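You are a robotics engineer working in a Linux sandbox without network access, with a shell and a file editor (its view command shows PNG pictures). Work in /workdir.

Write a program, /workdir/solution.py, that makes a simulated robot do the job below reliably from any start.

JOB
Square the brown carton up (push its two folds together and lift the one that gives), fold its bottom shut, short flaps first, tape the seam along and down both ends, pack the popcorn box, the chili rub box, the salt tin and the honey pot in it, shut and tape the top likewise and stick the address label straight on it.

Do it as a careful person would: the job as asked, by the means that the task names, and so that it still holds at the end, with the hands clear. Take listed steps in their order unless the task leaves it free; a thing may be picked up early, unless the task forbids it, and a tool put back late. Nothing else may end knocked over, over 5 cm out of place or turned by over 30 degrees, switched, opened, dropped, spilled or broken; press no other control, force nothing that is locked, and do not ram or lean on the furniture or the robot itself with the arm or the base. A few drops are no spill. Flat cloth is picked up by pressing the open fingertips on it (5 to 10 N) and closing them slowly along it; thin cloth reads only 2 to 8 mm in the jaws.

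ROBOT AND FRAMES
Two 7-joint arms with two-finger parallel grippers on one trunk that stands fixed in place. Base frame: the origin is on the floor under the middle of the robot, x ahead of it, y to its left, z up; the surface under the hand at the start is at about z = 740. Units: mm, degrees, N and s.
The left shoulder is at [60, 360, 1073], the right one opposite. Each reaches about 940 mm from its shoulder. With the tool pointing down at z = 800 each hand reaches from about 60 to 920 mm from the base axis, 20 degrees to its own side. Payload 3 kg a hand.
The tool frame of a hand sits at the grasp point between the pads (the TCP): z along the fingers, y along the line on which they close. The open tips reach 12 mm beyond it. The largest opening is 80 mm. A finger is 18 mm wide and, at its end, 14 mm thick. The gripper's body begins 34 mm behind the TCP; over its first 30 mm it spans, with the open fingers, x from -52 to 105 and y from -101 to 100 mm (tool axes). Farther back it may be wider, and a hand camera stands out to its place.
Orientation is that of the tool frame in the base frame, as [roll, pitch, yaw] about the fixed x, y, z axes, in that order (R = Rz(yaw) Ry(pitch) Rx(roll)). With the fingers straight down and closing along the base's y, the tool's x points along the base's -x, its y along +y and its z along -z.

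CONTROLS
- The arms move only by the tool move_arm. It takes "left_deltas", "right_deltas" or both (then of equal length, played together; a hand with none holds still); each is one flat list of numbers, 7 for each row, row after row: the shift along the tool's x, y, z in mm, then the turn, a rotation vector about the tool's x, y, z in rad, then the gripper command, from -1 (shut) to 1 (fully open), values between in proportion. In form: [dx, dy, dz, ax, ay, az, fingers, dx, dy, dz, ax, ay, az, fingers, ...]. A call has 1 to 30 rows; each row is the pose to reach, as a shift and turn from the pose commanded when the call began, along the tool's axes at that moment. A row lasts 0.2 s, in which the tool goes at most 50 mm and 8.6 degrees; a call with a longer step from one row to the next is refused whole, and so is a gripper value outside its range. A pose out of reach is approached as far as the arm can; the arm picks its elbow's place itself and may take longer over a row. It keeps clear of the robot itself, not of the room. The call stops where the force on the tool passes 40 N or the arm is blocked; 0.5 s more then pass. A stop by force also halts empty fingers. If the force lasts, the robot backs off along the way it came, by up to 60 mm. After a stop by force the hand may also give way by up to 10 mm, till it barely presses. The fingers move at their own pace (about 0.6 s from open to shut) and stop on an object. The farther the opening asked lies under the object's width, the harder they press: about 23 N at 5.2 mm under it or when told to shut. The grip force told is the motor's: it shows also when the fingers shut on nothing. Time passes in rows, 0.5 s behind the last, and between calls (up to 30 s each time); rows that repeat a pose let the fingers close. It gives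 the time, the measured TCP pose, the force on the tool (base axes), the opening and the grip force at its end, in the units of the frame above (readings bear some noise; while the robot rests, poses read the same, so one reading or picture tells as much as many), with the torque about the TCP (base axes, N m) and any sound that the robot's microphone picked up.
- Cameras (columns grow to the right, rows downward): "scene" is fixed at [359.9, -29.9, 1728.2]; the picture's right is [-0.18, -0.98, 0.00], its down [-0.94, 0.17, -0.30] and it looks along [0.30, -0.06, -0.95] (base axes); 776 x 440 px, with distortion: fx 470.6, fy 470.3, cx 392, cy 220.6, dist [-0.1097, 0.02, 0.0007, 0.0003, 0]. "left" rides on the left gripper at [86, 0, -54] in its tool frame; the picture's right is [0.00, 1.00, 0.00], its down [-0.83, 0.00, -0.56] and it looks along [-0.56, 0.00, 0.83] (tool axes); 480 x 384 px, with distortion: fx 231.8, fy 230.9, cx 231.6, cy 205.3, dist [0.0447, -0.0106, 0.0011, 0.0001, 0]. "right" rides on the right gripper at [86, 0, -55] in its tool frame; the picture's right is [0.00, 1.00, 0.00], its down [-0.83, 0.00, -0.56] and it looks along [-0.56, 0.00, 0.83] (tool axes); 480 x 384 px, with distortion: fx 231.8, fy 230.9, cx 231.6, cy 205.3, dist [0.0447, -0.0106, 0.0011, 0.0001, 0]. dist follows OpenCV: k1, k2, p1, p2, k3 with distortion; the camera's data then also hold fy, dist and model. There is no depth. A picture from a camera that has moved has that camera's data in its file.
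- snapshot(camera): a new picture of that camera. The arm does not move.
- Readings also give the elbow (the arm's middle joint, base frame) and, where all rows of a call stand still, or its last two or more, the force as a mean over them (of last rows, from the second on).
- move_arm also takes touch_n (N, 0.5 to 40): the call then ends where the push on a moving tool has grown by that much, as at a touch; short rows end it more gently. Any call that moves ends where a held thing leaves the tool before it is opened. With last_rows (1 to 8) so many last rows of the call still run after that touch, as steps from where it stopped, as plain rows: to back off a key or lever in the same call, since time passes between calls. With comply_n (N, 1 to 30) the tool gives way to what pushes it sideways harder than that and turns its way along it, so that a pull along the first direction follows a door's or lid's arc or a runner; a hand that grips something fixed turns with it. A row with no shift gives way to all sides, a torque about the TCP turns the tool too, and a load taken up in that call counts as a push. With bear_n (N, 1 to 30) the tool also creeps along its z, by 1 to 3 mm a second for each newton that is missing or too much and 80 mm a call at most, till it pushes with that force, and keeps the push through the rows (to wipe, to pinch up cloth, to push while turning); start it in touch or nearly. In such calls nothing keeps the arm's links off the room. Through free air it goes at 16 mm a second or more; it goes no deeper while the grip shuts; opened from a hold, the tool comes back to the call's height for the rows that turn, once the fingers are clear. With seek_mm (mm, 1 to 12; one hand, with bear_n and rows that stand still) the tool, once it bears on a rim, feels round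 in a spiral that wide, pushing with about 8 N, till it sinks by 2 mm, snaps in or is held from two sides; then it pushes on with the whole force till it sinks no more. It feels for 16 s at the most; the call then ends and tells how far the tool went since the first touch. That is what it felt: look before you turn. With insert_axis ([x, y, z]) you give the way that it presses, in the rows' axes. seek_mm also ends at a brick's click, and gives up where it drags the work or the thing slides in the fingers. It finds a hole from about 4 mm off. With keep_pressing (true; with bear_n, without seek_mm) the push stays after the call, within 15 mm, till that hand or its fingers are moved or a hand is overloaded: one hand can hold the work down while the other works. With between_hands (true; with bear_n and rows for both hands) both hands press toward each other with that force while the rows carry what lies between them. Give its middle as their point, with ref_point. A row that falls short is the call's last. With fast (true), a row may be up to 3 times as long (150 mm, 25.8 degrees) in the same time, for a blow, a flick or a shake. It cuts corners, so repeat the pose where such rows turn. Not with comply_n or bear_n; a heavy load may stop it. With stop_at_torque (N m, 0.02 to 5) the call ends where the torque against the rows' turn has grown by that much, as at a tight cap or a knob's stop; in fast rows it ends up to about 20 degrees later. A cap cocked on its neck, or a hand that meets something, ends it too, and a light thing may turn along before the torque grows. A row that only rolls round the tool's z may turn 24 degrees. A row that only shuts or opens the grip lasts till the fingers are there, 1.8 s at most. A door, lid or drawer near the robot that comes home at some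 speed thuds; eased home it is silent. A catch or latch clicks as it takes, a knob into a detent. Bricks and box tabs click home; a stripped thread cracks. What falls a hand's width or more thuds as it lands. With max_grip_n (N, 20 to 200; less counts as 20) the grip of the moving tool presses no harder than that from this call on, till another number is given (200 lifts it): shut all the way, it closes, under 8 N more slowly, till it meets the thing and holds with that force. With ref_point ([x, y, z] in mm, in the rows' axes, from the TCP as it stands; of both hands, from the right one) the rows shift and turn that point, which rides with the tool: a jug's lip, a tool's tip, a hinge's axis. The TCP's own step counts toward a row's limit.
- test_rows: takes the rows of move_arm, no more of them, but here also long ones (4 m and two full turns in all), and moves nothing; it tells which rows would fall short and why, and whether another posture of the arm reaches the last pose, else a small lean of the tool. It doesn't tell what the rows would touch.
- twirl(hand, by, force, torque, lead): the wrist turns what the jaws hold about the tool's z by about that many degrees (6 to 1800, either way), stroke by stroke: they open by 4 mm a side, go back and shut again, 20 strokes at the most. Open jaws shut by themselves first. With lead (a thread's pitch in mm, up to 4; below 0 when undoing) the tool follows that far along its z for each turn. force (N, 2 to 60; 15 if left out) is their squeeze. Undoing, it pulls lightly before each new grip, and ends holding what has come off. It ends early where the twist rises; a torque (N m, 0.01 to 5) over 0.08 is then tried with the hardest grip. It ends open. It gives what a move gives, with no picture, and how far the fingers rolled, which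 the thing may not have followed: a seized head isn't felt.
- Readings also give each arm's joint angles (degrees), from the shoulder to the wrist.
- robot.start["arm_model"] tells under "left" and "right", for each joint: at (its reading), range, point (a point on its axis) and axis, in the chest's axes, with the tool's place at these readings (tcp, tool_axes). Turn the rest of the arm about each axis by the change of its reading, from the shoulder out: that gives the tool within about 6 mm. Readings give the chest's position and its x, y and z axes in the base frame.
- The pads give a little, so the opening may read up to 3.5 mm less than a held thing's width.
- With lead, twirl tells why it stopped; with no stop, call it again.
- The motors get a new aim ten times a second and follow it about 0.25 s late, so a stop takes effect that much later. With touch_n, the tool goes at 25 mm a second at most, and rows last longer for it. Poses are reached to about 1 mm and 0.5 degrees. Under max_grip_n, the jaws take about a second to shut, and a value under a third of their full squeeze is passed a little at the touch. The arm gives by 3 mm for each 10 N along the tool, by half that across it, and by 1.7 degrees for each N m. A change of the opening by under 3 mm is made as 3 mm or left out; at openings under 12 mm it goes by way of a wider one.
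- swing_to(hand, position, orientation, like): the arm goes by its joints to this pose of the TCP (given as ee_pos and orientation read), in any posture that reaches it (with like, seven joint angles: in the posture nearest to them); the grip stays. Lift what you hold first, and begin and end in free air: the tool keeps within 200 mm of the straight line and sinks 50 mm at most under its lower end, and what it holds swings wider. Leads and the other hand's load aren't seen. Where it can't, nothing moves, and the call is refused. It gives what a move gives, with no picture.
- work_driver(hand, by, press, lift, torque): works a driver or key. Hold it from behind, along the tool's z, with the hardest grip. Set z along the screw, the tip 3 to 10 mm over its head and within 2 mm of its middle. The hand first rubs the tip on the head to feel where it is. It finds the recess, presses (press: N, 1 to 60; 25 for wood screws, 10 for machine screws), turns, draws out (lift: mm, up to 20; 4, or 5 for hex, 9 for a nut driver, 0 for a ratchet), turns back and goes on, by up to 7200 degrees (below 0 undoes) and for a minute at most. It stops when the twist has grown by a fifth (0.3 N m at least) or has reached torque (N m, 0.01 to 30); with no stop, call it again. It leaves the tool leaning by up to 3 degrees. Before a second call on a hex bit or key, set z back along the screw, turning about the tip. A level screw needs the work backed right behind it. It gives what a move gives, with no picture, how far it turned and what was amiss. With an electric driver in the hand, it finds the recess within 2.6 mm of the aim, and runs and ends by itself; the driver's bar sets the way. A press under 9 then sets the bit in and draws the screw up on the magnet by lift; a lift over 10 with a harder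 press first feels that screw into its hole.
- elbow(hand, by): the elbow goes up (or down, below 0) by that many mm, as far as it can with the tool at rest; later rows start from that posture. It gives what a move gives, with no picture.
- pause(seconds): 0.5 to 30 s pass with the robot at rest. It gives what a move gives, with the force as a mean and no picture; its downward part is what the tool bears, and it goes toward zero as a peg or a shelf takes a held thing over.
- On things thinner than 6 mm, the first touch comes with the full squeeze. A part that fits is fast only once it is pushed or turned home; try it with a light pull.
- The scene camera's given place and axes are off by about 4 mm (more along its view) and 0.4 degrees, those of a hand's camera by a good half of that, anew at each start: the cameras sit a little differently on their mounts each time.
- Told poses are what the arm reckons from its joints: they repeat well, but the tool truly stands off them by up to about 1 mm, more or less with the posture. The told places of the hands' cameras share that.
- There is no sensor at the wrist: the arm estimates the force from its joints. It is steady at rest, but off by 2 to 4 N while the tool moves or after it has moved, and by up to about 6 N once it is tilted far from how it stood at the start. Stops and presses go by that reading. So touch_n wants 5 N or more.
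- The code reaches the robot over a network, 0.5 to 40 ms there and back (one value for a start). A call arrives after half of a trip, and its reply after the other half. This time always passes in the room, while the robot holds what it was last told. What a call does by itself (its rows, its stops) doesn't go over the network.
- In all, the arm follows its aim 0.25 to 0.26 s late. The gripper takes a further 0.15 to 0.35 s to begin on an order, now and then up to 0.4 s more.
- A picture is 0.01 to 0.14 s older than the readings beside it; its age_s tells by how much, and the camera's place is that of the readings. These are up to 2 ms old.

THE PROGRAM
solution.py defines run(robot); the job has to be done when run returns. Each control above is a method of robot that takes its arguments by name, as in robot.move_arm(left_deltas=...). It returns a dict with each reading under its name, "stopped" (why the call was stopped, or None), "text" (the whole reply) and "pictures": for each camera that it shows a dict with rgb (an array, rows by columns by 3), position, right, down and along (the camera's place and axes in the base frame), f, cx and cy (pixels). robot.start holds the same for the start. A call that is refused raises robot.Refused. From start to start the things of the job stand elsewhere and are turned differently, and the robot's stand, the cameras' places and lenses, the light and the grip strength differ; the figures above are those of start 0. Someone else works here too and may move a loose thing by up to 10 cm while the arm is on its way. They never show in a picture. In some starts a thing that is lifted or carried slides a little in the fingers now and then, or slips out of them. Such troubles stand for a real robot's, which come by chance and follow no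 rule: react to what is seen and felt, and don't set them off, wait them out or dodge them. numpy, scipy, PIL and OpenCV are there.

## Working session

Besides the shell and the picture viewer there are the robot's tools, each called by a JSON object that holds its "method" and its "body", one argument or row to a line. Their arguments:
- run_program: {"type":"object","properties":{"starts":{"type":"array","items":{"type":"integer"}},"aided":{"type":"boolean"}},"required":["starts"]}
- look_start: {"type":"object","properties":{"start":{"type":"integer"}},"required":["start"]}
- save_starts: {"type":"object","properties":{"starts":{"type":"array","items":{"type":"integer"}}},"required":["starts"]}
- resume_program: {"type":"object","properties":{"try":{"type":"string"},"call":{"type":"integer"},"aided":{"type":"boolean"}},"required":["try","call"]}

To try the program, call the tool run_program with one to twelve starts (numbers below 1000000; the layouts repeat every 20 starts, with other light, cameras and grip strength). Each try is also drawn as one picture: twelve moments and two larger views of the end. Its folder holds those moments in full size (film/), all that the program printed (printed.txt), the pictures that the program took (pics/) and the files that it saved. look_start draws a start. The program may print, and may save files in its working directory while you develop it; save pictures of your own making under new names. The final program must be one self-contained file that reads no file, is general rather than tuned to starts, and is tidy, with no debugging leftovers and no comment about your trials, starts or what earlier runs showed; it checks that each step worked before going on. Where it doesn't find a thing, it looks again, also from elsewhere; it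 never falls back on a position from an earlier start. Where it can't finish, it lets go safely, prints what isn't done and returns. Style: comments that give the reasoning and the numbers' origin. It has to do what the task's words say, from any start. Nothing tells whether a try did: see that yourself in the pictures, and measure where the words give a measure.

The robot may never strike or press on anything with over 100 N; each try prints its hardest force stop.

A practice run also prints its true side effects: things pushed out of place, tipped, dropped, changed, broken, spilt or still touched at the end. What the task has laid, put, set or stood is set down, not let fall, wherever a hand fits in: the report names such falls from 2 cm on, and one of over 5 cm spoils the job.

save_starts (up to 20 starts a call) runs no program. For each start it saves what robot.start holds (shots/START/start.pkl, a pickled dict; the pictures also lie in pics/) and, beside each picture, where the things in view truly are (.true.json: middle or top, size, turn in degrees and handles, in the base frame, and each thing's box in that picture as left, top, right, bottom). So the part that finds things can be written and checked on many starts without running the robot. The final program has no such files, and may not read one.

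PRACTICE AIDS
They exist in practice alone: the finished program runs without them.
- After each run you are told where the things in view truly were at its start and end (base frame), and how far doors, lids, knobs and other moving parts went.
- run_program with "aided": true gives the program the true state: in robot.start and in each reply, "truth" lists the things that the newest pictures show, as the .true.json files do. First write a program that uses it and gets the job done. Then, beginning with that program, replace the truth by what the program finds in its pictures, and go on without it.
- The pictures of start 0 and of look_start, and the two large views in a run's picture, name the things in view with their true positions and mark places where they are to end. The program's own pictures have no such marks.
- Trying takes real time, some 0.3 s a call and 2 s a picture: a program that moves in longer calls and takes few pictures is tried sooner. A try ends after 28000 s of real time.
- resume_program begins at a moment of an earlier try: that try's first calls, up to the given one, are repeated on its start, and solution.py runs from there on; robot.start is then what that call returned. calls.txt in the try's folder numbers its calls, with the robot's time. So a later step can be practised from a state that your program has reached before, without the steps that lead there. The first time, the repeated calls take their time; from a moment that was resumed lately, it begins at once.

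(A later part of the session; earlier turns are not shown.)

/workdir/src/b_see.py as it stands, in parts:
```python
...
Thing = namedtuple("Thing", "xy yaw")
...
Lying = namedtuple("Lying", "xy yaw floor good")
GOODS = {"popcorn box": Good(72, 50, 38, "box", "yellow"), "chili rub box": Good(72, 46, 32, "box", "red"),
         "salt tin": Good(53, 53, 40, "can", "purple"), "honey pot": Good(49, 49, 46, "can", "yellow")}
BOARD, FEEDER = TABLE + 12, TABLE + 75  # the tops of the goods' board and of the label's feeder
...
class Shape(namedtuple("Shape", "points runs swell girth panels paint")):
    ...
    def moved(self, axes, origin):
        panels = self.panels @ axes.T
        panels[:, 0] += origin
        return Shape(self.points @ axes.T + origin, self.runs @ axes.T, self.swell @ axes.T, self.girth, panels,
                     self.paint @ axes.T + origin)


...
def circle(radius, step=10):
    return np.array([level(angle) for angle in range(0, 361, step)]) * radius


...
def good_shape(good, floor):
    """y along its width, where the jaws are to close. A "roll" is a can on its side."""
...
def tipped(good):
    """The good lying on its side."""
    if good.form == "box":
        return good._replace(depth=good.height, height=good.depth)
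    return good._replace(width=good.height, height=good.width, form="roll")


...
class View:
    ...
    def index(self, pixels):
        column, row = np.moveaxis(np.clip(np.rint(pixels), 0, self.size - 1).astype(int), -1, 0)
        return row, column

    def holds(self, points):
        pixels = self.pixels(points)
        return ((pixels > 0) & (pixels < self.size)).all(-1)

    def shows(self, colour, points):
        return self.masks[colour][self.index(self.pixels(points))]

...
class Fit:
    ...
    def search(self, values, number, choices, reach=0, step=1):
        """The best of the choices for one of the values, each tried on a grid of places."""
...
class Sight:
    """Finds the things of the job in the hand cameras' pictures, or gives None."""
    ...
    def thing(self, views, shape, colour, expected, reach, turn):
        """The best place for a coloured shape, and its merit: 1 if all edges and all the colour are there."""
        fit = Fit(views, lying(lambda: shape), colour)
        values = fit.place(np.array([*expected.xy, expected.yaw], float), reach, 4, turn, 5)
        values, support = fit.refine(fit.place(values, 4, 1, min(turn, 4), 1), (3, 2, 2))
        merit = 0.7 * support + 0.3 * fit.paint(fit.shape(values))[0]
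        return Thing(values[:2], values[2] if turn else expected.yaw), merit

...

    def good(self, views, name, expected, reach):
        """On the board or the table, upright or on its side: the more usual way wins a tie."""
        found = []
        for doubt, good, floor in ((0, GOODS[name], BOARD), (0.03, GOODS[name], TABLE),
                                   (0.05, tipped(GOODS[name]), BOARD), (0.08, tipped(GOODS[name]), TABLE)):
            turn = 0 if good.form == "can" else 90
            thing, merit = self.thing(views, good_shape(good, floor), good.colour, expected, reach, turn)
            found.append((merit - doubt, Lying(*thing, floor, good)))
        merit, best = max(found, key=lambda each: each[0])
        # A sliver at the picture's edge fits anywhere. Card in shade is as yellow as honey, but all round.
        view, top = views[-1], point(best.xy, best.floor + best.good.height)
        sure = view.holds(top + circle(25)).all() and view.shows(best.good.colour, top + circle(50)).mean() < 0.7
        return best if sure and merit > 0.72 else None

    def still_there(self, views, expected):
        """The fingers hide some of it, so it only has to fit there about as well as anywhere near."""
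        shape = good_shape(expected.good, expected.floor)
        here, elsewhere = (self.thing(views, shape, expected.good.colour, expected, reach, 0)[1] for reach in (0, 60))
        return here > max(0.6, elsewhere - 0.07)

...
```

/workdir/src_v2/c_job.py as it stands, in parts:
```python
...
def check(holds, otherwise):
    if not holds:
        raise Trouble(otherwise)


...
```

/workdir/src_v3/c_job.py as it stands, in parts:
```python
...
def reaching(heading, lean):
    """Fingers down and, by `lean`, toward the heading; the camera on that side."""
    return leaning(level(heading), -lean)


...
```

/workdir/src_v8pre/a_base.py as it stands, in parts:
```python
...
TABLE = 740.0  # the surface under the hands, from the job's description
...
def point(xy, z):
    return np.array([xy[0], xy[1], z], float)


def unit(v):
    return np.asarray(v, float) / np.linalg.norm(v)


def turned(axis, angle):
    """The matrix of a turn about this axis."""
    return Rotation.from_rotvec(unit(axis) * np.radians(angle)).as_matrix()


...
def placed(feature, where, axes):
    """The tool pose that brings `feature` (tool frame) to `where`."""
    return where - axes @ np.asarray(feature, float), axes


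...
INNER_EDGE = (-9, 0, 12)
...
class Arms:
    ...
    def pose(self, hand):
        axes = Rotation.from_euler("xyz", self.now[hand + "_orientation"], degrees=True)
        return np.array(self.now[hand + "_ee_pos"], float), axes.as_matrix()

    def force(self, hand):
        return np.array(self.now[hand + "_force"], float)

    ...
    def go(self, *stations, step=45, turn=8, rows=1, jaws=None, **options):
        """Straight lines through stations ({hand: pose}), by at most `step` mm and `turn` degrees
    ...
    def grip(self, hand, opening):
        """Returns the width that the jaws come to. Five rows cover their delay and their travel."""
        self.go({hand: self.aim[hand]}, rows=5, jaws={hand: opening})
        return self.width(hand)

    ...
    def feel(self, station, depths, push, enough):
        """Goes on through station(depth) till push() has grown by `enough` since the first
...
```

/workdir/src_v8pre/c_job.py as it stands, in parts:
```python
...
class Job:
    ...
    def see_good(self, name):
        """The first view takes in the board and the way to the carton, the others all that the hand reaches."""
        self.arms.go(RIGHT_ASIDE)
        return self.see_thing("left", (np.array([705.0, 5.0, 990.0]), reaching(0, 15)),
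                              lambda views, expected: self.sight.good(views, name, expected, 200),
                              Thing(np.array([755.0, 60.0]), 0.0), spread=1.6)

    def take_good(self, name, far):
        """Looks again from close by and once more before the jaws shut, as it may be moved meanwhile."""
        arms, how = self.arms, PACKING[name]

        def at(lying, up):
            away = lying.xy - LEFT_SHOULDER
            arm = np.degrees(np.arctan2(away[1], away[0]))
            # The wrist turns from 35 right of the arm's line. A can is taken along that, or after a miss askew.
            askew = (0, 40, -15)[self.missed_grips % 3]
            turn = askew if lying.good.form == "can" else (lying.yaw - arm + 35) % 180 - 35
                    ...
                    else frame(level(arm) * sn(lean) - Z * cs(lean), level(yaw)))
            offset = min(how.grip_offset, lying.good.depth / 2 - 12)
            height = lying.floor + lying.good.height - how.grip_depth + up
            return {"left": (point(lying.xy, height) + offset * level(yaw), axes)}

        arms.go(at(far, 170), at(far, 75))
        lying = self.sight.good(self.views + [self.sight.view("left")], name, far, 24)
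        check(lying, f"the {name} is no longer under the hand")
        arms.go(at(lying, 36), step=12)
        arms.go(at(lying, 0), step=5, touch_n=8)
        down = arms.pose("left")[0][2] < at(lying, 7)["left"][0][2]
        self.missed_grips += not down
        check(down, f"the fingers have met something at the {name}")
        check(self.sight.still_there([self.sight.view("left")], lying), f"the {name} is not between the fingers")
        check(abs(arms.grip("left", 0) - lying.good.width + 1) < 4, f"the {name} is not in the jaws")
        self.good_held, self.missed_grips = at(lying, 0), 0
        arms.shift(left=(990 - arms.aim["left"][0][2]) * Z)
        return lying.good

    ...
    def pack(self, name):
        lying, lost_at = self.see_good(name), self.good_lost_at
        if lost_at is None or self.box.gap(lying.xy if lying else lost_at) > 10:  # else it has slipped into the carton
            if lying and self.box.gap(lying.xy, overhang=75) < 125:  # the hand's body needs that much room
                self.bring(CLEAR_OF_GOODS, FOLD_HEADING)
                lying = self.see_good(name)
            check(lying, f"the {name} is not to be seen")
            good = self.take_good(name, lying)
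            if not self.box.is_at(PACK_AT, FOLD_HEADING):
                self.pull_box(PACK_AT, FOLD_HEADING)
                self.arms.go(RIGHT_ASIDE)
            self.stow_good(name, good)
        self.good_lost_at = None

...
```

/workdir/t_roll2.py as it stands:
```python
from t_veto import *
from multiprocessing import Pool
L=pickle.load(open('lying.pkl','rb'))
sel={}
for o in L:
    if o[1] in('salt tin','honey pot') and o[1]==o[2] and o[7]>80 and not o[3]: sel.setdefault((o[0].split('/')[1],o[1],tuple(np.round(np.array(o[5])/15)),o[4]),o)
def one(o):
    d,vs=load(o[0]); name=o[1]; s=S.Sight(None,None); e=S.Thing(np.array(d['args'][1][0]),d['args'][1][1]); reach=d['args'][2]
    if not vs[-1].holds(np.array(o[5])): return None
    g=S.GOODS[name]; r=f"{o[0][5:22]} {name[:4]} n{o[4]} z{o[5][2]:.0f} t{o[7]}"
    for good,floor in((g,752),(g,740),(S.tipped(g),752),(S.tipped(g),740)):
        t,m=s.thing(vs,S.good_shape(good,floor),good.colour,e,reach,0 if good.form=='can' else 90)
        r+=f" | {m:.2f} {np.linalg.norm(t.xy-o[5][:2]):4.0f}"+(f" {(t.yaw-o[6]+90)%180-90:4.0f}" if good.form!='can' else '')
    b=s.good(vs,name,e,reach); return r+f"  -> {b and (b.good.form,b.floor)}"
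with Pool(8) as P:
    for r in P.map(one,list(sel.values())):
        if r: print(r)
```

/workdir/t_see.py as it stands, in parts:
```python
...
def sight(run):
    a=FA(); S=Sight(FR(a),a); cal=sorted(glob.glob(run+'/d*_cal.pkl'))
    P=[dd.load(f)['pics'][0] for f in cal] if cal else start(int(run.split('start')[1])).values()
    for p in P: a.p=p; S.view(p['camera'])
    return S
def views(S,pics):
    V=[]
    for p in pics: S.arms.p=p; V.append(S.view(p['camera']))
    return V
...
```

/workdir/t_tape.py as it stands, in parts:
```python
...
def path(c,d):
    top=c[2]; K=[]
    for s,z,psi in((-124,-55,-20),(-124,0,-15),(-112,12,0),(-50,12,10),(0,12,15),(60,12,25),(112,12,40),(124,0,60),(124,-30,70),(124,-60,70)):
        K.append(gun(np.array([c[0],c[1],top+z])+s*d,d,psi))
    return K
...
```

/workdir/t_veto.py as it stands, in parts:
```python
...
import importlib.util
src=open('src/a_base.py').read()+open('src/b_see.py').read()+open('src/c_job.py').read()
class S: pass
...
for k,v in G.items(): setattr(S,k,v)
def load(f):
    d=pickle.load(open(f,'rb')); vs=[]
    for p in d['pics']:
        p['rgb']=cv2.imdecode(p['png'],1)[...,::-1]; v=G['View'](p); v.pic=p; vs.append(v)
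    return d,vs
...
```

View /workdir/v1.png

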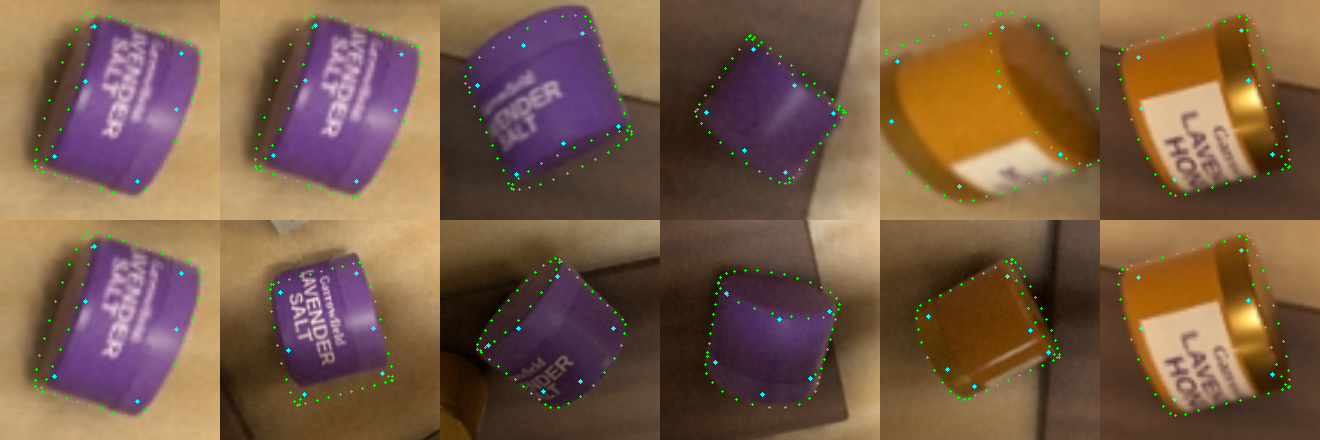

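```bash
cd /workdir && python - <<'E'
s=open('t_veto.py').read()
s=s.replace('''def load(f):''','''import re,os
def mount(f):
    m=re.search(r'mount left \\((.*)\\)',open(os.path.dirname(f)+'/log.txt').read())
    return np.array(eval(m.group(1)),float) if m else np.zeros(3)
def load(f):''').replace("v.pic=p; vs.append(v)","v.pic=p; v.eye-=p['tool']['left'][1]@mount(f); vs.append(v)")
open('t_veto.py','w').write(s)
E
export OMP_NUM_THREADS=1; python t_roll2.py; cat t_good.py
```

```text
065_start41/d035_ hone n1 z763 t180 | 1.00    6 | 1.00    1 | 0.67  101  -50 | 0.66  107  -49  -> ('can', 752.0)
065_start41/d038_ hone n2 z763 t180 | 0.67    7 | 0.93    1 | 0.65   19   47 | 0.69   19   44  -> ('can', 740.0)
089_start130/d037 salt n1 z778 t89 | 0.84    1 | 0.92    2 | 1.00    1   -1 | 0.99    1   -2  -> ('roll', 752.0)
089_start130/d038 salt n2 z778 t89 | 0.79    3 | 0.77    1 | 0.93    0    0 | 0.79    4    1  -> ('roll', 752.0)
089_start130/d046 salt n1 z778 t89 | 0.84    3 | 0.83    4 | 1.00    1   -0 | 1.00    1   -1  -> ('roll', 752.0)
089_start130/d047 salt n2 z778 t89 | 0.70    4 | 0.72    5 | 0.99    1    0 | 0.83    1   -1  -> ('roll', 752.0)
089_start130/d049 salt n1 z778 t89 | 0.78    2 | 0.82    2 | 0.99    1    1 | 0.99    1    1  -> ('roll', 752.0)
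089_start130/d050 salt n2 z778 t89 | 0.67    2 | 0.75    1 | 1.00    1    0 | 0.80    3   -1  -> ('roll', 752.0)
089_start130/d058 hone n1 z764 t89 | 0.76   12 | 0.81    6 | 0.88   11   -5 | 0.98    2   -5  -> ('roll', 740.0)
089_start130/d059 hone n2 z764 t89 | 0.56   13 | 0.62   10 | 0.64    9   -0 | 0.87    1   -2  -> ('roll', 740.0)
089_start131/d043 hone n1 z776 t89 | 0.85    1 | 0.81    4 | 0.89    1  -24 | 0.89    3  -24  -> ('can', 752.0)
089_start131/d044 hone n2 z776 t89 | 0.61   16 | 0.67    2 | 0.89    0  -24 | 0.81    1  -25  -> ('roll', 752.0)
089_start131/d049 hone n1 z775 t180 | 0.92    1 | 1.00    5 | 0.70    4  -51 | 0.72    3  -84  -> ('can', 740.0)
089_start131/d050 hone n2 z775 t180 | 0.97    2 | 0.78    4 | 0.60    2    2 | 0.70    4  -27  -> ('can', 752.0)
089_start134/d035 salt n1 z766 t89 | 0.83    9 | 0.69    5 | 0.75    7    1 | 0.79    2    1  -> ('can', 752.0)
089_start134/d036 salt n2 z766 t89 | 0.54    9 | 0.65    3 | 0.57    5   -1 | 0.87    1    0  -> ('roll', 740.0)
089_start135/d038 hone n1 z776 t89 | 0.59  130 | 0.67  134 | 0.87    1   -3 | 0.85    5   -2  -> ('roll', 752.0)
089_start138/d026 salt n1 z778 t89 | 0.82    1 | 0.76    2 | 0.68    5   89 | 0.76    7   90  -> ('can', 752.0)
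089_start138/d027 salt n2 z778 t89 | 0.69    2 | 0.67    4 | 0.89    1    1 | 0.68    4    3  -> ('roll', 752.0)
089_start141/d031 salt n1 z762 t176 | 0.39   56 | 0.37   49 | 0.39   57   41 | 0.29   59  -60  -> None
from t_see import *
from multiprocessing import Pool
def job(run):
    S=sight(run); out=[]; prev=None
    for f in sorted(glob.glob(run+'/d*.pkl')):
        d=dd.load(f); k=d['kind']; tag=f[5:22]
        if k=='hand' and d['name']=='red tape gun' and 20<d['width']<24 and d['name'] in d['T']:
            S.arms.p=d['pics'][0]; t=d['T'][d['name']]['tilt']%90; out.append(('sag',tag,S.gun_sag()-t,t))
        if k in('gun','label') and d['true'] is not None:
            o,V=one(S,d); out.append((k,tag,None if o is None else flat(o)-flat(d['true']),S.support,S.paint))
        if k!='good' or d['true'] is None: continue
        V=views(S,d['pics']); name=d['args'][0]; e=Thing(*(d['args'][1] or (np.array([755.,85]),0))[:2]); tr=d['true']; z=d['pics'][0]['tool']['left'][0][2]; t0=time.time()
        if d.get('last'):
            e=Lying(e.xy,e.yaw,BOARD,GOODS[name]); out.append(('last',tag,S.still_there(V,e),np.linalg.norm(e.xy-tr[0]),S.support,S.paint)); continue
        if z>950: o=S.good(V,name,Thing(np.array([755.,60]),0),200); prev=V
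        else: o=S.good(prev+V,name,e,24)
        out.append(('far' if z>950 else 'near',tag,name,None if o is None else np.r_[o.xy-tr[0],(o.yaw-tr[1]+90)%180-90 if o.good.form=='box' else 0,o.floor-752,o.good.height-GOODS[name].height],S.merit,time.time()-t0))
    return out
if __name__=='__main__':
    R=sum(Pool(2).map(job,sorted(r for a in sys.argv[1:] for r in glob.glob(f'runs/{a}*'))),[]); pickle.dump(R,open('v/t_good.pkl','wb'))
    e=np.array([r[2] for r in R if r[0]=='sag']); print('sag',len(e),e.mean().round(2),e.std().round(2),[fmt(r[1:]) for r in R if r[0]=='sag' and abs(r[2]-e.mean())>1.5])
    for k in('gun','label'):
        L=[r for r in R if r[0]==k]; print(k,len(L),'min',np.min([r[3:] for r in L],0).round(2),[fmt(r[1:]) for r in L if r[2] is None or abs(r[2]).max()>3])
    L=[r for r in R if r[0]=='last']; print('last',len(L),np.min([r[4:] for r in L if r[3]<6],0).round(2),[fmt(r[1:]) for r in L if not r[2] or r[3]>6])
    for k in('far','near'):
        L=[r for r in R if r[0]==k]; G=np.array([r[3] for r in L if r[3] is not None]); print(k,len(L),'rms',np.sqrt((G**2).mean(0)).round(1),'merit pct',np.percentile([r[4] for r in L],[2,10,50]).round(2),'t',np.mean([r[5] for r in L]).round(1))
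        for r in L:
            if r[3] is None or abs(r[3]).max()>3.2: print('   ',r[1],r[2],fmt(r[3]),round(r[4],2))
```

```bash
cd /workdir && python - <<'E'
p='src/c_job.py'; s=open(p).read()
s=s.replace('''    def take_good(self, name, far):
''','''    def free_good(self, name, lying):
        """A box that has slipped may lie too near another good for a finger to fit between them. It is
        slid away from all within 100 mm, under the shut fingertips. Returns whether there were any."""
        arms, others = self.arms, (self.sight.good(self.views, other, lying, 110) for other in GOODS if other != name)
        gaps = [point(lying.xy - other.xy, 0) for other in others if other]
        pushes = [unit(gap) for gap in gaps if 40 < np.linalg.norm(gap) < 100]  # what is nearer is the box itself
        if not pushes or lying.good.form != "box":
            return False
        top, away = point(lying.xy, lying.floor + lying.good.height), unit(np.sum(pushes, 0))

        def tips(along, up):
            return {"left": placed(INNER_EDGE, top + along * away + up * Z, reaching(-25, 15))}

        arms.go(tips(-8, 150), tips(-8, 40), jaws={"left": 0})
        up = arms.feel(partial(tips, -8), (10, 0, -1, -2, -3, -4, -5), lambda: arms.force("left")[2], 5)
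        check(up is not None, f"the {name} is not under the fingers")
        arms.go(tips(14, up), tips(14, 20), step=4)
        arms.go(tips(14, 150))
        return True

    def take_good(self, name, far):
''')
s=s.replace('''        arms.go(at(lying, 36), step=12)
        arms.go(at(lying, 0), step=5, touch_n=8)
        down = arms.pose("left")[0][2] < at(lying, 7)["left"][0][2]
        self.missed_grips += not down
        check(down, f"the fingers have met something at the {name}")
''','''        above, grip = at(lying, 36), at(lying, 0)
        self.missed_grips += 1
        arms.go(above, step=12)
        arms.go(grip, step=5, touch_n=8)
        check(arms.pose("left")[0][2] < grip["left"][0][2] + 7, f"the fingers have met something at the {name}")
''')
s=s.replace("self.good_held, self.missed_grips = at(lying, 0), 0","self.good_held, self.missed_grips = grip, 0")
s=s.replace('''                lying = self.see_good(name)
            check(lying, f"the {name} is not to be seen")
''','''                lying = self.see_good(name)
            if lying and self.missed_grips and self.free_good(name, lying):
                lying = self.see_good(name)
            check(lying, f"the {name} is not to be seen")
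''')
open(p,'w').write(s)
E
cat > t_reg.py <<'E'
from t_veto import *
from multiprocessing import Pool
import glob
def one(f):
    d=pickle.load(open(f,'rb'))
    if d.get('last') or d['true'] is None or len(d['args'])<3: return None
    name=d['args'][0]; t=d['T'][name]
    if t.get('tilt',0)>5 or t['centre'][0]<660: return None
    d,vs=load(f); s=S.Sight(None,None); e=S.Thing(np.array(d['args'][1][0]),d['args'][1][1])
    if not vs[-1].holds(np.array(t['centre'])): return None
    b=s.good(vs,name,e,d['args'][2]); fl=t['centre'][2]-S.GOODS[name].height/2
    return f[5:22],name,len(vs),b and (round(float(np.linalg.norm(b.xy-t['centre'][:2])),1),b.good==S.GOODS[name],abs(b.floor-fl)<4,b.good.form),t['centre']
F=sorted(glob.glob('runs/08[3-9]*/d*_good.pkl')); print(len(F))
with Pool(2) as P: R=[r for r in P.map(one,F,8) if r]
print(len(R),'far',sum(r[2]==1 for r in R))
for r in R:
    if not r[3] or r[3][0]>(8 if r[2]==1 else 3.5) or not r[3][1] or (r[2]==2 and not r[3][2]): print(r)
E
export OMP_NUM_THREADS=1; time python t_reg.py
```

```text
941
538 far 275
('085_start103/d021', 'popcorn box', 1, (15.7, True, True, 'box'), [699.0, 34.0, 771.0])
('085_start103/d022', 'popcorn box', 2, None, [727.0, 23.0, 771.0])
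('085_start103/d024', 'popcorn box', 1, None, [727.0, 23.0, 771.0])
('085_start107/d021', 'popcorn box', 1, (177.1, True, True, 'box'), [705.0, 12.0, 771.0])
('085_start107/d027', 'chili rub box', 1, (7.0, False, True, 'box'), [714.0, 118.0, 768.0])
('085_start109/d021', 'popcorn box', 1, (192.5, False, False, 'box'), [711.0, 8.0, 771.0])
('085_start114/d021', 'popcorn box', 1, (12.7, True, True, 'box'), [700.0, 32.0, 771.0])
('085_start114/d022', 'popcorn box', 2, (7.5, True, True, 'box'), [710.0, 30.0, 771.0])
('085_start47/d027_', 'popcorn box', 1, None, [705.0, 12.0, 771.0])
('085_start47/d028_', 'popcorn box', 1, (14.1, True, True, 'box'), [705.0, 12.0, 771.0])
('085_start47/d032_', 'chili rub box', 1, (5.0, False, False, 'box'), [714.0, 118.0, 768.0])
('085_start47/d037_', 'salt tin', 2, (6.3, True, True, 'can'), [795.0, 10.0, 772.0])
('089_start131/d008', 'popcorn box', 1, (2.3, False, True, 'box'), [707.0, 54.0, 771.0])
('089_start132/d029', 'salt tin', 1, None, [890.0, 19.0, 760.0])
('089_start132/d033', 'salt tin', 1, None, [890.0, 19.0, 760.0])
('089_start132/d037', 'salt tin', 1, None, [890.0, 19.0, 760.0])
('089_start132/d041', 'salt tin', 1, None, [890.0, 19.0, 760.0])
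('089_start133/d029', 'salt tin', 1, None, [874.0, -30.0, 760.0])
('089_start133/d033', 'salt tin', 1, None, [874.0, -30.0, 760.0])
('089_start133/d037', 'salt tin', 1, None, [874.0, -30.0, 760.0])
('089_start133/d041', 'salt tin', 1, None, [874.0, -30.0, 760.0])
('089_start134/d002', 'popcorn box', 1, (13.6, True, False, 'box'), [700.0, 32.0, 771.0])
('089_start137/d002', 'popcorn box', 1, (22.6, False, True, 'box'), [691.0, 44.0, 771.0])
('089_start137/d008', 'popcorn box', 1, (15.8, True, True, 'box'), [689.0, 38.0, 771.0])
('089_start138/d008', 'popcorn box', 1, (14.8, True, True, 'box'), [697.0, 34.0, 771.0])
('089_start139/d024', 'chili rub box', 1, (9.7, True, False, 'box'), [717.0, 135.0, 768.0])
('089_start139/d037', 'chili rub box', 2, (24.2, True, True, 'box'), [740.0, 130.0, 768.0])
('089_start140/d005', 'popcorn box', 1, (15.7, True, True, 'box'), [696.0, 47.0, 771.0])
('089_start140/d008', 'popcorn box', 1, (17.6, True, False, 'box'), [713.0, 31.0, 771.0])
('089_start140/d012', 'chili rub box', 2, None, [734.0, 96.0, 768.0])
('089_start141/d016', 'chili rub box', 1, (10.9, True, False, 'box'), [716.0, 122.0, 768.0])
real	3m19.852s
user	6m26.211s
sys	0m7.762s
```

```bash
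cd /workdir && grep -E "d2 good|d3 good" runs/089_start134/log.txt runs/089_start137/log.txt; grep -E "d2[1-4] good" runs/085_start10[37]/log.txt; grep -E "d(5|6|8|9|11|12) good" runs/089_start140/log.txt; export OMP_NUM_THREADS=1; python t_veto.py 089_start134:2 089_start137:2 089_start140:5 085_start107:21 085_start103:24 085_start47:27
```

```text
runs/089_start134/log.txt:[8] d2 good popcorn box ((701.2,45.6),-93.8,740,38) ERR (1.2,13.6,-93.8) s[0.8, 0.9, 0.74, 0.82]
runs/089_start134/log.txt:[10] d3 good popcorn box ((699.6,32),-180.3,752,38) ERR (-0.4,-0,-180.3) s[0.96, 0.75, 0.65, 0.65]
runs/089_start137/log.txt:[8] d2 good popcorn box ((705.6,59.2),81.6,752,50) ERR (14.6,15.2,85.6) s[0.74, 0.79, 0.81, 0.82]
runs/089_start137/log.txt:[10] d3 good popcorn box ((691.3,44.1),-3.9,752,38) ERR (0.3,0.1,0.1) s[0.97, 0.74, 0.68, 0.71]
runs/085_start103/log.txt:[192] d21 good popcorn box ((705.3,48.4),-89.2,752,38) ERR (6.3,14.4,-90.2) s[0.8, 0.81, 0.67, 0.68]
runs/085_start103/log.txt:[194] d22 good popcorn box None ERR ((727,23),2) s[0.7, 0.51, 0.64, 0.64]
runs/085_start103/log.txt:[208] d24 good popcorn box None ERR ((727,23),2) s[0.58, 0.64, 0.68, 0.74]
runs/085_start107/log.txt:[196] d21 good popcorn box ((609.8,-137.4),-76.8,752,38) ERR (-95.2,-149.4,-71.8) s[0.74, 0.68, 0.63, 0.7]
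runs/085_start107/log.txt:[208] d23 good popcorn box ((706.3,14.2),-5.4,752,38) ERR (1.3,2.2,-0.4) s[0.92, 0.84, 0.6, 0.68]
runs/085_start107/log.txt:[210] d24 good popcorn box ((704.6,12.8),-4.9,752,38) ERR (-0.4,0.8,0.1) s[0.94, 0.74, 0.7, 0.73]
[20] d5 good popcorn box ((707.5,36.2),-86.9,752,38) ERR (11.5,-10.8,-86.9) s[0.87, 0.77, 0.85, 0.88]
[22] d6 good popcorn box ((696.2,47.4),0.8,752,38) ERR (0.2,0.4,0.8) s[1.0, 0.8, 0.62, 0.77]
[32] d8 good popcorn box ((703.8,46),-89.2,740,38) ERR (-9.2,15,-90.2) s[0.78, 0.83, 0.56, 0.72]
[34] d9 good popcorn box ((713,31.1),-179.9,752,38) ERR (0,0.1,-180.9) s[0.96, 0.79, 0.6, 0.8]
[47] d11 good chili rub box ((704.5,146.9),1.1,752,32) ERR (1.5,0.9,0.1) s[0.88, 0.88, 0.54, 0.65]
[49] d12 good chili rub box None ERR ((734,96),0) s[0.65, 0.62, 0.55, 0.64]
089_start134:2 popcorn box (array([700.,  32.]), 0.0) [(array([755.,  60.]), 0.0), 200] [700.0, 32.0, 771.0] 0
    box 752 [707.  44.] 87 0.82 holds 1.0 round 0.11
    box 740 [701.  46.] -94 0.9 holds 1.0 round 0.19
    box 752 [708.  47.] -89 0.76 holds 1.0 round 0.16
    box 740 [707.  50.] -89 0.82 holds 1.0 round 0.19
089_start137:2 popcorn box (array([691.,  44.]), -4.0) [(array([755.,  60.]), 0.0), 200] [691.0, 44.0, 771.0] 0
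    box 752 [700.  34.] -92 0.73 holds 1.0 round 0.3
    box 740 [691.  35.] -93 0.71 holds 1.0 round 0.32
    box 752 [708.  59.] 82 0.84 holds 1.0 round 0.3
    box 740 [702.  63.] -94 0.82 holds 1.0 round 0.41
089_start140:5 popcorn box (array([696.,  47.]), 0.0) [(array([755.,  60.]), 0.0), 200] [696.0, 47.0, 771.0] 0
    box 752 [707.  36.] -87 0.85 holds 1.0 round 0.3
    box 740 [703.  36.] -86 0.77 holds 1.0 round 0.32
    box 752 [711.  62.] -91 0.84 holds 1.0 round 0.27
    box 740 [707.  65.] -92 0.88 holds 1.0 round 0.3
085_start107:21 popcorn box (array([705.,  12.]), -5.0) [(array([755.,  60.]), 0.0), 200] [705.0, 12.0, 771.0] 0
    box 752 [ 610. -137.] -77 0.74 holds 1.0 round 0.51
    box 740 [ 598. -134.] -58 0.68 holds 1.0 round 0.46
    box 752 [ 618. -138.] -78 0.63 holds 1.0 round 0.62
    box 740 [ 611. -143.] -78 0.7 holds 1.0 round 0.62
085_start103:24 popcorn box (array([727.,  23.]), 2.0) [(array([755.,  60.]), 0.0), 200] [727.0, 23.0, 771.0] 0
    box 752 [ 609. -131.] -55 0.58 holds 1.0 round 0.43
    box 740 [ 598. -139.] -57 0.64 holds 1.0 round 0.49
    box 752 [740.  40.] 92 0.68 holds 1.0 round 0.14
    box 740 [736.  42.] -89 0.74 holds 1.0 round 0.14
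085_start47:27 popcorn box (array([705.,  12.]), -5.0) [(array([755.,  60.]), 0.0), 200] [705.0, 12.0, 771.0] 0
    box 752 [ 606. -133.] -57 0.57 holds 1.0 round 0.49
    box 740 [ 606. -135.] -55 0.56 holds 1.0 round 0.43
    box 752 [ 624. -140.] 68 0.55 holds 1.0 round 0.65
    box 740 [ 612. -144.] 81 0.66 holds 1.0 round 0.62
```

View /workdir/v1.png

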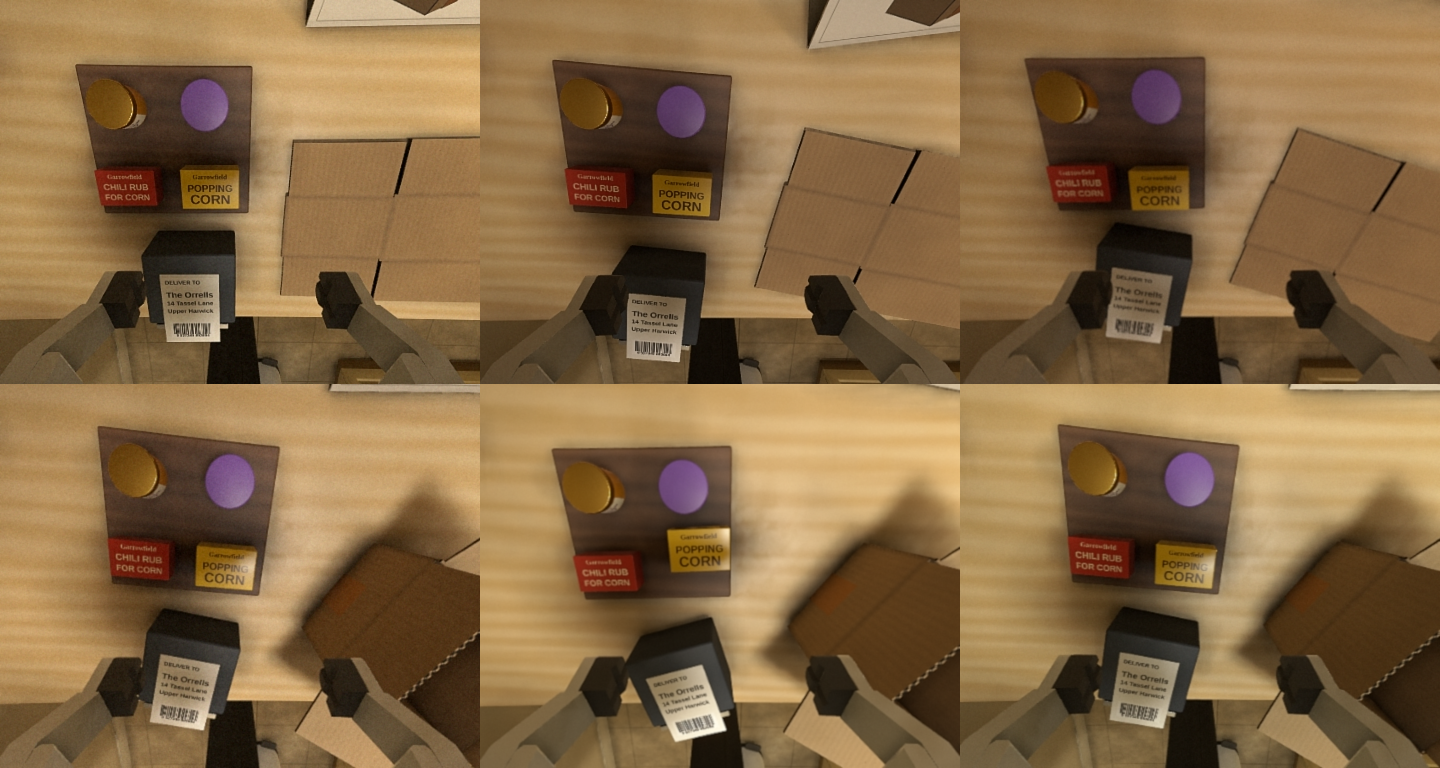

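```bash
cd /workdir && cat > t_far.py <<'E'
from t_veto import *
from multiprocessing import Pool
from itertools import product
import glob,time
def one(f):
    d=pickle.load(open(f,'rb'))
    if d.get('last') or len(d['args'])<3 or len(d['pics'])>1: return None
    name=d['args'][0]; d,vs=load(f); s=S.Sight(None,None); e=S.Thing(np.array(d['args'][1][0]),d['args'][1][1]); reach=d['args'][2]; t0=time.time(); C=[]; g=S.GOODS[name]; v=vs[-1]
    for h,(good,floor) in enumerate(((g,752),(g,740),(S.tipped(g),752),(S.tipped(g),740))):
        sh=S.good_shape(good,floor)
        for dx,dy,yaw in product((-.5,.5),(-.5,.5),(0,) if good.form=='can' else (0,90)):
            t,m=s.thing(vs,sh,good.colour,S.Thing(e.xy+reach*np.array([dx,dy]),e.yaw+yaw),reach/2,0 if good.form=='can' else 45); top=S.point(t.xy,floor+good.height)
            C.append((h,*t.xy,t.yaw,m,v.holds(top+S.circle(25)).all(),v.shows(good.colour,top+S.circle(50)).mean(),v.shows(good.colour,sh.moved(S.turned(S.Z,t.yaw),S.point(t.xy,0)).paint).mean()))
    return f,name,{k:d['T'][k] for k in S.GOODS if k in d['T']},np.array(C),time.time()-t0
F=sorted(glob.glob('runs/08[3-8]*/d*_good.pkl'))+sorted(glob.glob('runs/089*/d*_good.pkl'))[::3]
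with Pool(2) as P: R=[r for r in P.map(one,F,4) if r]
pickle.dump(R,open('far.pkl','wb')); print(len(R),np.mean([r[-1] for r in R]))
E
export OMP_NUM_THREADS=1; time python t_far.py
```

```text
144 2.1047625790039697
real	2m39.315s
user	5m12.009s
sys	0m2.763s
```

```bash
cd /workdir && cat > t_far2.py <<'E'
import pickle,numpy as np
R=pickle.load(open('far.pkl','rb')); D=np.array([0,.03,.05,.08]); rows=[]
for f,name,T,C,_ in R:
    m=C[:,4]-D[C[:,0].astype(int)]; ok=(C[:,5]>0)&(C[:,6]<.7); t=T.get(name)
    d=np.linalg.norm(C[:,1:3]-t['centre'][:2],axis=1) if t else 999+0*m
    other={'honey pot':'popcorn box','popcorn box':'honey pot'}.get(name); do=np.linalg.norm(C[:,1:3]-T[other]['centre'][:2],axis=1) if other in T else 999+0*m
    best=lambda k: (m[k].max(),C[k][m[k].argmax()]) if k.any() else (0,C[0]*0)
    tr,near,fa,ot=best(ok&(d<8)),best(ok&(d>=8)&(d<40)),best(ok&(d>=40)&(do>40)),best(ok&(do<=40)&(d>=40))
    rows.append((tr[0],near[0],fa[0],ot[0]))
    if tr[0]<max(.8,near[0],fa[0]+.03,ot[0]+.03) or fa[0]>.72: print(f[5:22],name[:5],t and t['centre'],t and t.get('tilt'),'true %.2f near %.2f false %.2f other %.2f'%rows[-1],fa[1][[0,1,2,6,7]].round(1))
A=np.array(rows); print(np.percentile(A[A[:,0]>0,0],[1,5,10,50]).round(2),np.percentile(A[:,2],[50,90,99]).round(2),np.percentile(A[:,3],[90,99]).round(2))
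E
python t_far2.py
```

```text
085_start103/d037 honey [794.0, 139.0, 775.0] 0 true 1.00 near 0.73 false 0.82 other 0.00 [ 0.000e+00  6.736e+02 -1.390e+02  6.000e-01  1.000e+00]
085_start104/d033 honey [813.0, 134.0, 775.0] 0 true 1.00 near 0.70 false 0.78 other 0.00 [ 0.000e+00  6.678e+02 -1.359e+02  6.000e-01  1.000e+00]
085_start106/d033 honey [800.0, 116.0, 775.0] 0 true 1.00 near 0.67 false 0.76 other 0.00 [ 0.000e+00  6.760e+02 -1.354e+02  6.000e-01  1.000e+00]
085_start107/d027 chili [714.0, 118.0, 768.0] 0 true 0.77 near 0.71 false 0.64 other 0.00 [1.000e+00 7.543e+02 1.329e+02 2.000e-01 3.000e-01]
085_start107/d035 honey [810.0, 106.0, 775.0] 0 true 1.00 near 0.00 false 0.78 other 0.00 [ 0.000e+00  6.719e+02 -1.396e+02  6.000e-01  1.000e+00]
085_start109/d027 chili [716.0, 114.0, 768.0] 0 true 0.79 near 0.74 false 0.57 other 0.00 [0.000e+00 7.073e+02 6.330e+01 2.000e-01 3.000e-01]
085_start109/d043 honey [811.0, 107.0, 775.0] 0 true 1.00 near 0.00 false 0.82 other 0.00 [ 0.000e+00  6.730e+02 -1.378e+02  6.000e-01  1.000e+00]
085_start114/d041 honey [796.0, 135.0, 775.0] 0 true 1.00 near 0.68 false 0.80 other 0.00 [ 0.000e+00  6.739e+02 -1.387e+02  6.000e-01  1.000e+00]
085_start41/d033_ honey [809.0, 119.0, 775.0] 0 true 1.00 near 0.00 false 0.84 other 0.00 [ 0.000e+00  6.717e+02 -1.397e+02  6.000e-01  1.000e+00]
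085_start46/d038_ chili [706.0, 137.0, 768.0] 0 true 0.82 near 0.83 false 0.56 other 0.00 [0.000e+00 7.554e+02 1.394e+02 2.000e-01 2.000e-01]
085_start46/d057_ honey [800.0, 116.0, 775.0] 0 true 1.00 near 0.00 false 0.86 other 0.00 [ 0.000e+00  6.720e+02 -1.371e+02  6.000e-01  1.000e+00]
085_start47/d032_ chili [714.0, 118.0, 768.0] 0 true 0.79 near 0.64 false 0.50 other 0.00 [1.000e+00 7.521e+02 1.325e+02 2.000e-01 4.000e-01]
085_start47/d044_ honey [810.0, 106.0, 775.0] 0 true 1.00 near 0.00 false 0.78 other 0.00 [ 0.000e+00  6.728e+02 -1.398e+02  6.000e-01  1.000e+00]
085_start50/d033_ honey [826.0, 120.0, 775.0] 0 true 0.98 near 0.00 false 0.82 other 0.00 [ 0.000e+00  6.725e+02 -1.345e+02  6.000e-01  1.000e+00]
085_start64/d036_ honey [813.0, 134.0, 775.0] 0 true 1.00 near 0.00 false 0.80 other 0.00 [ 0.000e+00  6.694e+02 -1.416e+02  6.000e-01  1.000e+00]
085_start71/d037_ honey [809.0, 136.0, 775.0] 0 true 1.00 near 0.75 false 0.80 other 0.00 [ 0.000e+00  6.703e+02 -1.357e+02  6.000e-01  1.000e+00]
086_start126/d033 honey [800.0, 116.0, 775.0] 0 true 1.00 near 0.64 false 0.81 other 0.00 [ 1.000e+00  6.697e+02 -1.439e+02  6.000e-01  1.000e+00]
086_start128/d030 honey [790.0, 156.0, 775.0] 0 true 1.00 near 0.97 false 0.80 other 0.00 [ 0.000e+00  6.738e+02 -1.364e+02  6.000e-01  1.000e+00]
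089_start132/d029 salt  [890.0, 19.0, 760.0] 0 true 0.00 near 0.00 false 0.46 other 0.00 [  2.  558.   10.6   0.    0. ]
089_start132/d038 salt  [890.0, 19.0, 760.0] 0 true 0.00 near 0.00 false 0.54 other 0.00 [   0.   547.1 -150.7    0.     0. ]
089_start132/d041 salt  [890.0, 19.0, 760.0] 0 true 0.00 near 0.00 false 0.46 other 0.00 [  0.  578.8  47.8   0.    0. ]
089_start133/d034 salt  [874.0, -30.0, 760.0] 0 true 0.00 near 0.00 false 0.56 other 0.00 [   0.   517.6 -210.     0.     0. ]
089_start133/d037 salt  [874.0, -30.0, 760.0] 0 true 0.00 near 0.00 false 0.67 other 0.00 [  1.  802.2 131.3   0.    0. ]
089_start133/d061 honey [905.0, 112.0, 763.0] 180 true 0.00 near 0.00 false 0.65 other 0.79 [ 3.000e+00  6.781e+02 -5.100e+01  1.000e-01  5.000e-01]
089_start133/d064 honey [905.0, 112.0, 763.0] 180 true 0.00 near 0.00 false 0.44 other 0.00 [3.000e+00 6.910e+02 1.413e+02 1.000e-01 7.000e-01]
089_start133/d067 honey [905.0, 112.0, 763.0] 180 true 0.00 near 0.00 false 0.47 other 0.00 [0.000e+00 7.003e+02 1.350e+02 1.000e-01 5.000e-01]
089_start133/d070 honey [905.0, 112.0, 763.0] 180 true 0.00 near 0.00 false 0.40 other 0.00 [2.000e+00 7.215e+02 6.430e+01 2.000e-01 5.000e-01]
089_start134/d037 salt  [835.0, -82.0, 766.0] 89 true 0.76 near 0.81 false 0.67 other 0.00 [  1.  795.7 141.7   0.    0. ]
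089_start134/d043 salt  [835.0, -82.0, 766.0] 89 true 0.74 near 0.81 false 0.67 other 0.00 [  1.  795.5 141.6   0.    0. ]
089_start135/d039 honey [837.0, 75.0, 776.0] 89 true 0.00 near 0.00 false 0.57 other 0.92 [ 2.000e+00  6.146e+02 -1.430e+01  1.000e-01  7.000e-01]
089_start135/d042 honey [837.0, 75.0, 776.0] 89 true 0.00 near 0.00 false 0.46 other 0.86 [ 2.000e+00  6.852e+02 -9.420e+01  2.000e-01  5.000e-01]
089_start135/d045 honey [837.0, 75.0, 776.0] 89 true 0.00 near 0.00 false 0.59 other 0.88 [ 0.000e+00  6.359e+02 -1.920e+01  2.000e-01  9.000e-01]
089_start135/d048 honey [837.0, 75.0, 776.0] 89 true 0.00 near 0.00 false 0.60 other 0.86 [ 3.000e+00  6.106e+02 -1.000e+01  2.000e-01  8.000e-01]
089_start135/d051 honey [837.0, 75.0, 776.0] 89 true 0.00 near 0.00 false 0.57 other 0.91 [ 0.000e+00  6.426e+02 -1.940e+01  1.000e-01  8.000e-01]
089_start139/d022 chili [717.0, 135.0, 768.0] 0 true 0.79 near 0.73 false 0.55 other 0.00 [0.000e+00 7.088e+02 6.190e+01 2.000e-01 1.000e-01]
089_start139/d079 honey [933.0, 97.0, 763.0] 180 true 0.00 near 0.00 false 0.71 other 0.87 [2.000e+00 7.063e+02 1.003e+02 2.000e-01 1.000e+00]
089_start139/d085 honey [933.0, 97.0, 763.0] 180 true 0.00 near 0.00 false 0.73 other 0.86 [2.000e+00 7.062e+02 9.750e+01 2.000e-01 1.000e+00]
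089_start141/d010 popco [713.0, 19.0, 771.0] 0 true 0.87 near 0.62 false 0.73 other 0.48 [0.000e+00 7.138e+02 6.430e+01 1.000e-01 6.000e-01]
089_start141/d013 chili [714.0, 129.0, 768.0] 0 true 0.80 near 0.74 false 0.50 other 0.00 [  0.  706.6  -3.3   0.    0. ]
089_start141/d016 chili [716.0, 122.0, 768.0] 0 true 0.80 near 0.83 false 0.40 other 0.00 [0.000e+00 7.588e+02 1.216e+02 3.000e-01 4.000e-01]
089_start141/d031 salt  [839.0, -192.0, 762.0] 176 true 0.00 near 0.00 false 0.67 other 0.00 [  1.  810.  123.6   0.    0. ]
089_start141/d037 salt  [839.0, -192.0, 762.0] 176 true 0.00 near 0.00 false 0.68 other 0.00 [  0.  808.4 116.4   0.    0. ]
089_start141/d040 salt  [839.0, -192.0, 762.0] 176 true 0.00 near 0.00 false 0.58 other 0.00 [   0.   546.8 -140.9    0.     0. ]
089_start141/d049 honey [901.0, 225.0, 763.0] 180 true 0.00 near 0.00 false 0.49 other 0.00 [1.000e+00 7.028e+02 1.172e+02 1.000e-01 8.000e-01]
089_start141/d052 honey [901.0, 225.0, 763.0] 180 true 0.00 near 0.00 false 0.45 other 0.00 [0.000e+00 7.070e+02 1.115e+02 1.000e-01 8.000e-01]
[0.76 0.8  0.84 0.96] [0.55 0.73 0.83] [0.56 0.9 ]
```

```bash
cd /workdir && cat > t_far3.py <<'E'
import pickle,numpy as np
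R=pickle.load(open('far.pkl','rb')); D=np.array([0,.03,.05,.08])
for k,lim in((0,.7),(0,.5),(.15,1),(.25,1),(.35,1)):
  rows=[]
  for f,name,T,C,_ in R:
    m=C[:,4]-D[C[:,0].astype(int)]-k*C[:,6]; ok=(C[:,5]>0)&(C[:,6]<lim); t=T.get(name)
    d=np.linalg.norm(C[:,1:3]-t['centre'][:2],axis=1) if t else 999+0*m
    other={'honey pot':'popcorn box','popcorn box':'honey pot'}.get(name); do=np.linalg.norm(C[:,1:3]-T[other]['centre'][:2],axis=1) if other in T else 999+0*m
    best=lambda k: (m[k].max(),C[k][m[k].argmax()]) if k.any() else (0,C[0]*0)
    tr,fa=best(ok&(d<20)),best(ok&(d>=40)&(do>60)); rows.append((tr[0],fa[0],tr[1][6]))
  A=np.array(rows); T_=A[A[:,0]>0]; print(k,lim,len(T_),'true',np.sort(T_[:,0])[:8].round(2),'false',np.sort(A[:,1])[-8:].round(2),'ring',np.sort(T_[:,2])[-8:].round(2))
E
python t_far3.py
```

```text
0 0.7 123 true [0.77 0.79 0.79 0.79 0.8  0.81 0.81 0.81] false [0.8  0.8  0.81 0.82 0.82 0.82 0.84 0.86] ring [0.16 0.19 0.19 0.22 0.22 0.22 0.22 0.24]
0 0.5 123 true [0.77 0.79 0.79 0.79 0.8  0.81 0.81 0.81] false [0.71 0.71 0.71 0.73 0.73 0.73 0.74 0.75] ring [0.16 0.19 0.19 0.22 0.22 0.22 0.22 0.24]
0.15 1 123 true [0.77 0.78 0.79 0.79 0.79 0.8  0.8  0.81] false [0.71 0.71 0.72 0.72 0.73 0.73 0.75 0.77] ring [0.16 0.19 0.19 0.22 0.22 0.22 0.22 0.24]
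0.25 1 123 true [0.76 0.78 0.78 0.79 0.79 0.8  0.8  0.81] false [0.67 0.68 0.69 0.7  0.7  0.7  0.7  0.7 ] ring [0.16 0.19 0.19 0.22 0.22 0.22 0.22 0.24]
0.35 1 123 true [0.76 0.78 0.78 0.78 0.78 0.79 0.79 0.8 ] false [0.67 0.67 0.67 0.68 0.68 0.68 0.69 0.7 ] ring [0.16 0.19 0.19 0.22 0.22 0.22 0.22 0.24]
```

```bash
cd /workdir && python - <<'E'
p='src/b_see.py'; s=open(p).read()
a=s.index('    def good(self, views, name, expected, reach):'); b=s.index('    def still_there')
s=s[:a]+'''    def good(self, views, name, expected, reach):
        """On the board or the table, upright or on its side: the more usual way wins a tie. Glare and
        print mislead the coarse search, so each quarter of the area and each half of the turns has its own."""
        found = [(0.72, None)]
        for doubt, good, floor in ((0, GOODS[name], BOARD), (0.03, GOODS[name], TABLE),
                                   (0.05, tipped(GOODS[name]), BOARD), (0.08, tipped(GOODS[name]), TABLE)):
            shape, turn = good_shape(good, floor), 0 if good.form == "can" else 45
            for *quarter, yaw in product((-reach / 2, reach / 2), (-reach / 2, reach / 2), {0, 2 * turn}):
                guess = Thing(expected.xy + quarter, expected.yaw + yaw)
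                thing, merit = self.thing(views, shape, good.colour, guess, reach / 2, turn)
                # A sliver at the picture's edge fits anywhere. Card in shade is as yellow as honey, but all round.
                top = point(thing.xy, floor + good.height)
                if views[0].holds(top + circle(25)).all():
                    all_round = views[0].shows(good.colour, top + circle(50)).mean()
                    found.append((merit - doubt - 0.25 * all_round, Lying(*thing, floor, good)))
        return max(found, key=lambda each: each[0])[1]

'''+s[b:]
open(p,'w').write(s)
E
export OMP_NUM_THREADS=1; python t_roll2.py | cut -c1-36,112-; time python t_reg.py
```

```text
065_start41/d035_ hone n1 z763 t180 )
065_start41/d038_ hone n2 z763 t180 )
089_start130/d037 salt n1 z778 t89 |)
089_start130/d038 salt n2 z778 t89 |)
089_start130/d046 salt n1 z778 t89 |)
089_start130/d047 salt n2 z778 t89 |)
089_start130/d049 salt n1 z778 t89 |)
089_start130/d050 salt n2 z778 t89 |)
089_start130/d058 hone n1 z764 t89 |)
089_start130/d059 hone n2 z764 t89 |)
089_start131/d043 hone n1 z776 t89 |
089_start131/d044 hone n2 z776 t89 |)
089_start131/d049 hone n1 z775 t180 )
089_start131/d050 hone n2 z775 t180 )
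089_start134/d035 salt n1 z766 t89 |
089_start134/d036 salt n2 z766 t89 |)
089_start135/d038 hone n1 z776 t89 |
089_start138/d026 salt n1 z778 t89 |)
089_start138/d027 salt n2 z778 t89 |)
089_start141/d031 salt n1 z762 t176 
941
538 far 275
('085_start103/d022', 'popcorn box', 2, None, [727.0, 23.0, 771.0])
('085_start107/d027', 'chili rub box', 1, (6.6, False, True, 'box'), [714.0, 118.0, 768.0])
('085_start114/d021', 'popcorn box', 1, (1.6, False, True, 'box'), [700.0, 32.0, 771.0])
('085_start114/d022', 'popcorn box', 2, (7.5, True, True, 'box'), [710.0, 30.0, 771.0])
('085_start46/d038_', 'chili rub box', 1, (8.7, False, False, 'box'), [706.0, 137.0, 768.0])
('085_start47/d032_', 'chili rub box', 1, (5.1, False, False, 'box'), [714.0, 118.0, 768.0])
('085_start47/d037_', 'salt tin', 2, (6.3, True, True, 'can'), [795.0, 10.0, 772.0])
('089_start132/d029', 'salt tin', 1, None, [890.0, 19.0, 760.0])
('089_start132/d033', 'salt tin', 1, None, [890.0, 19.0, 760.0])
('089_start132/d037', 'salt tin', 1, None, [890.0, 19.0, 760.0])
('089_start132/d041', 'salt tin', 1, None, [890.0, 19.0, 760.0])
('089_start133/d029', 'salt tin', 1, None, [874.0, -30.0, 760.0])
('089_start133/d033', 'salt tin', 1, None, [874.0, -30.0, 760.0])
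('089_start133/d037', 'salt tin', 1, None, [874.0, -30.0, 760.0])
('089_start133/d041', 'salt tin', 1, None, [874.0, -30.0, 760.0])
('089_start134/d005', 'popcorn box', 1, (8.2, True, False, 'box'), [695.0, 39.0, 771.0])
('089_start138/d008', 'popcorn box', 1, (14.8, True, True, 'box'), [697.0, 34.0, 771.0])
('089_start139/d022', 'chili rub box', 1, (8.0, False, True, 'box'), [717.0, 135.0, 768.0])
('089_start139/d037', 'chili rub box', 2, (24.2, True, True, 'box'), [740.0, 130.0, 768.0])
('089_start140/d012', 'chili rub box', 2, None, [734.0, 96.0, 768.0])
('089_start141/d019', 'chili rub box', 1, (7.2, False, True, 'box'), [706.0, 119.0, 768.0])
real	7m10.473s
user	14m4.642s
sys	0m6.663s
```

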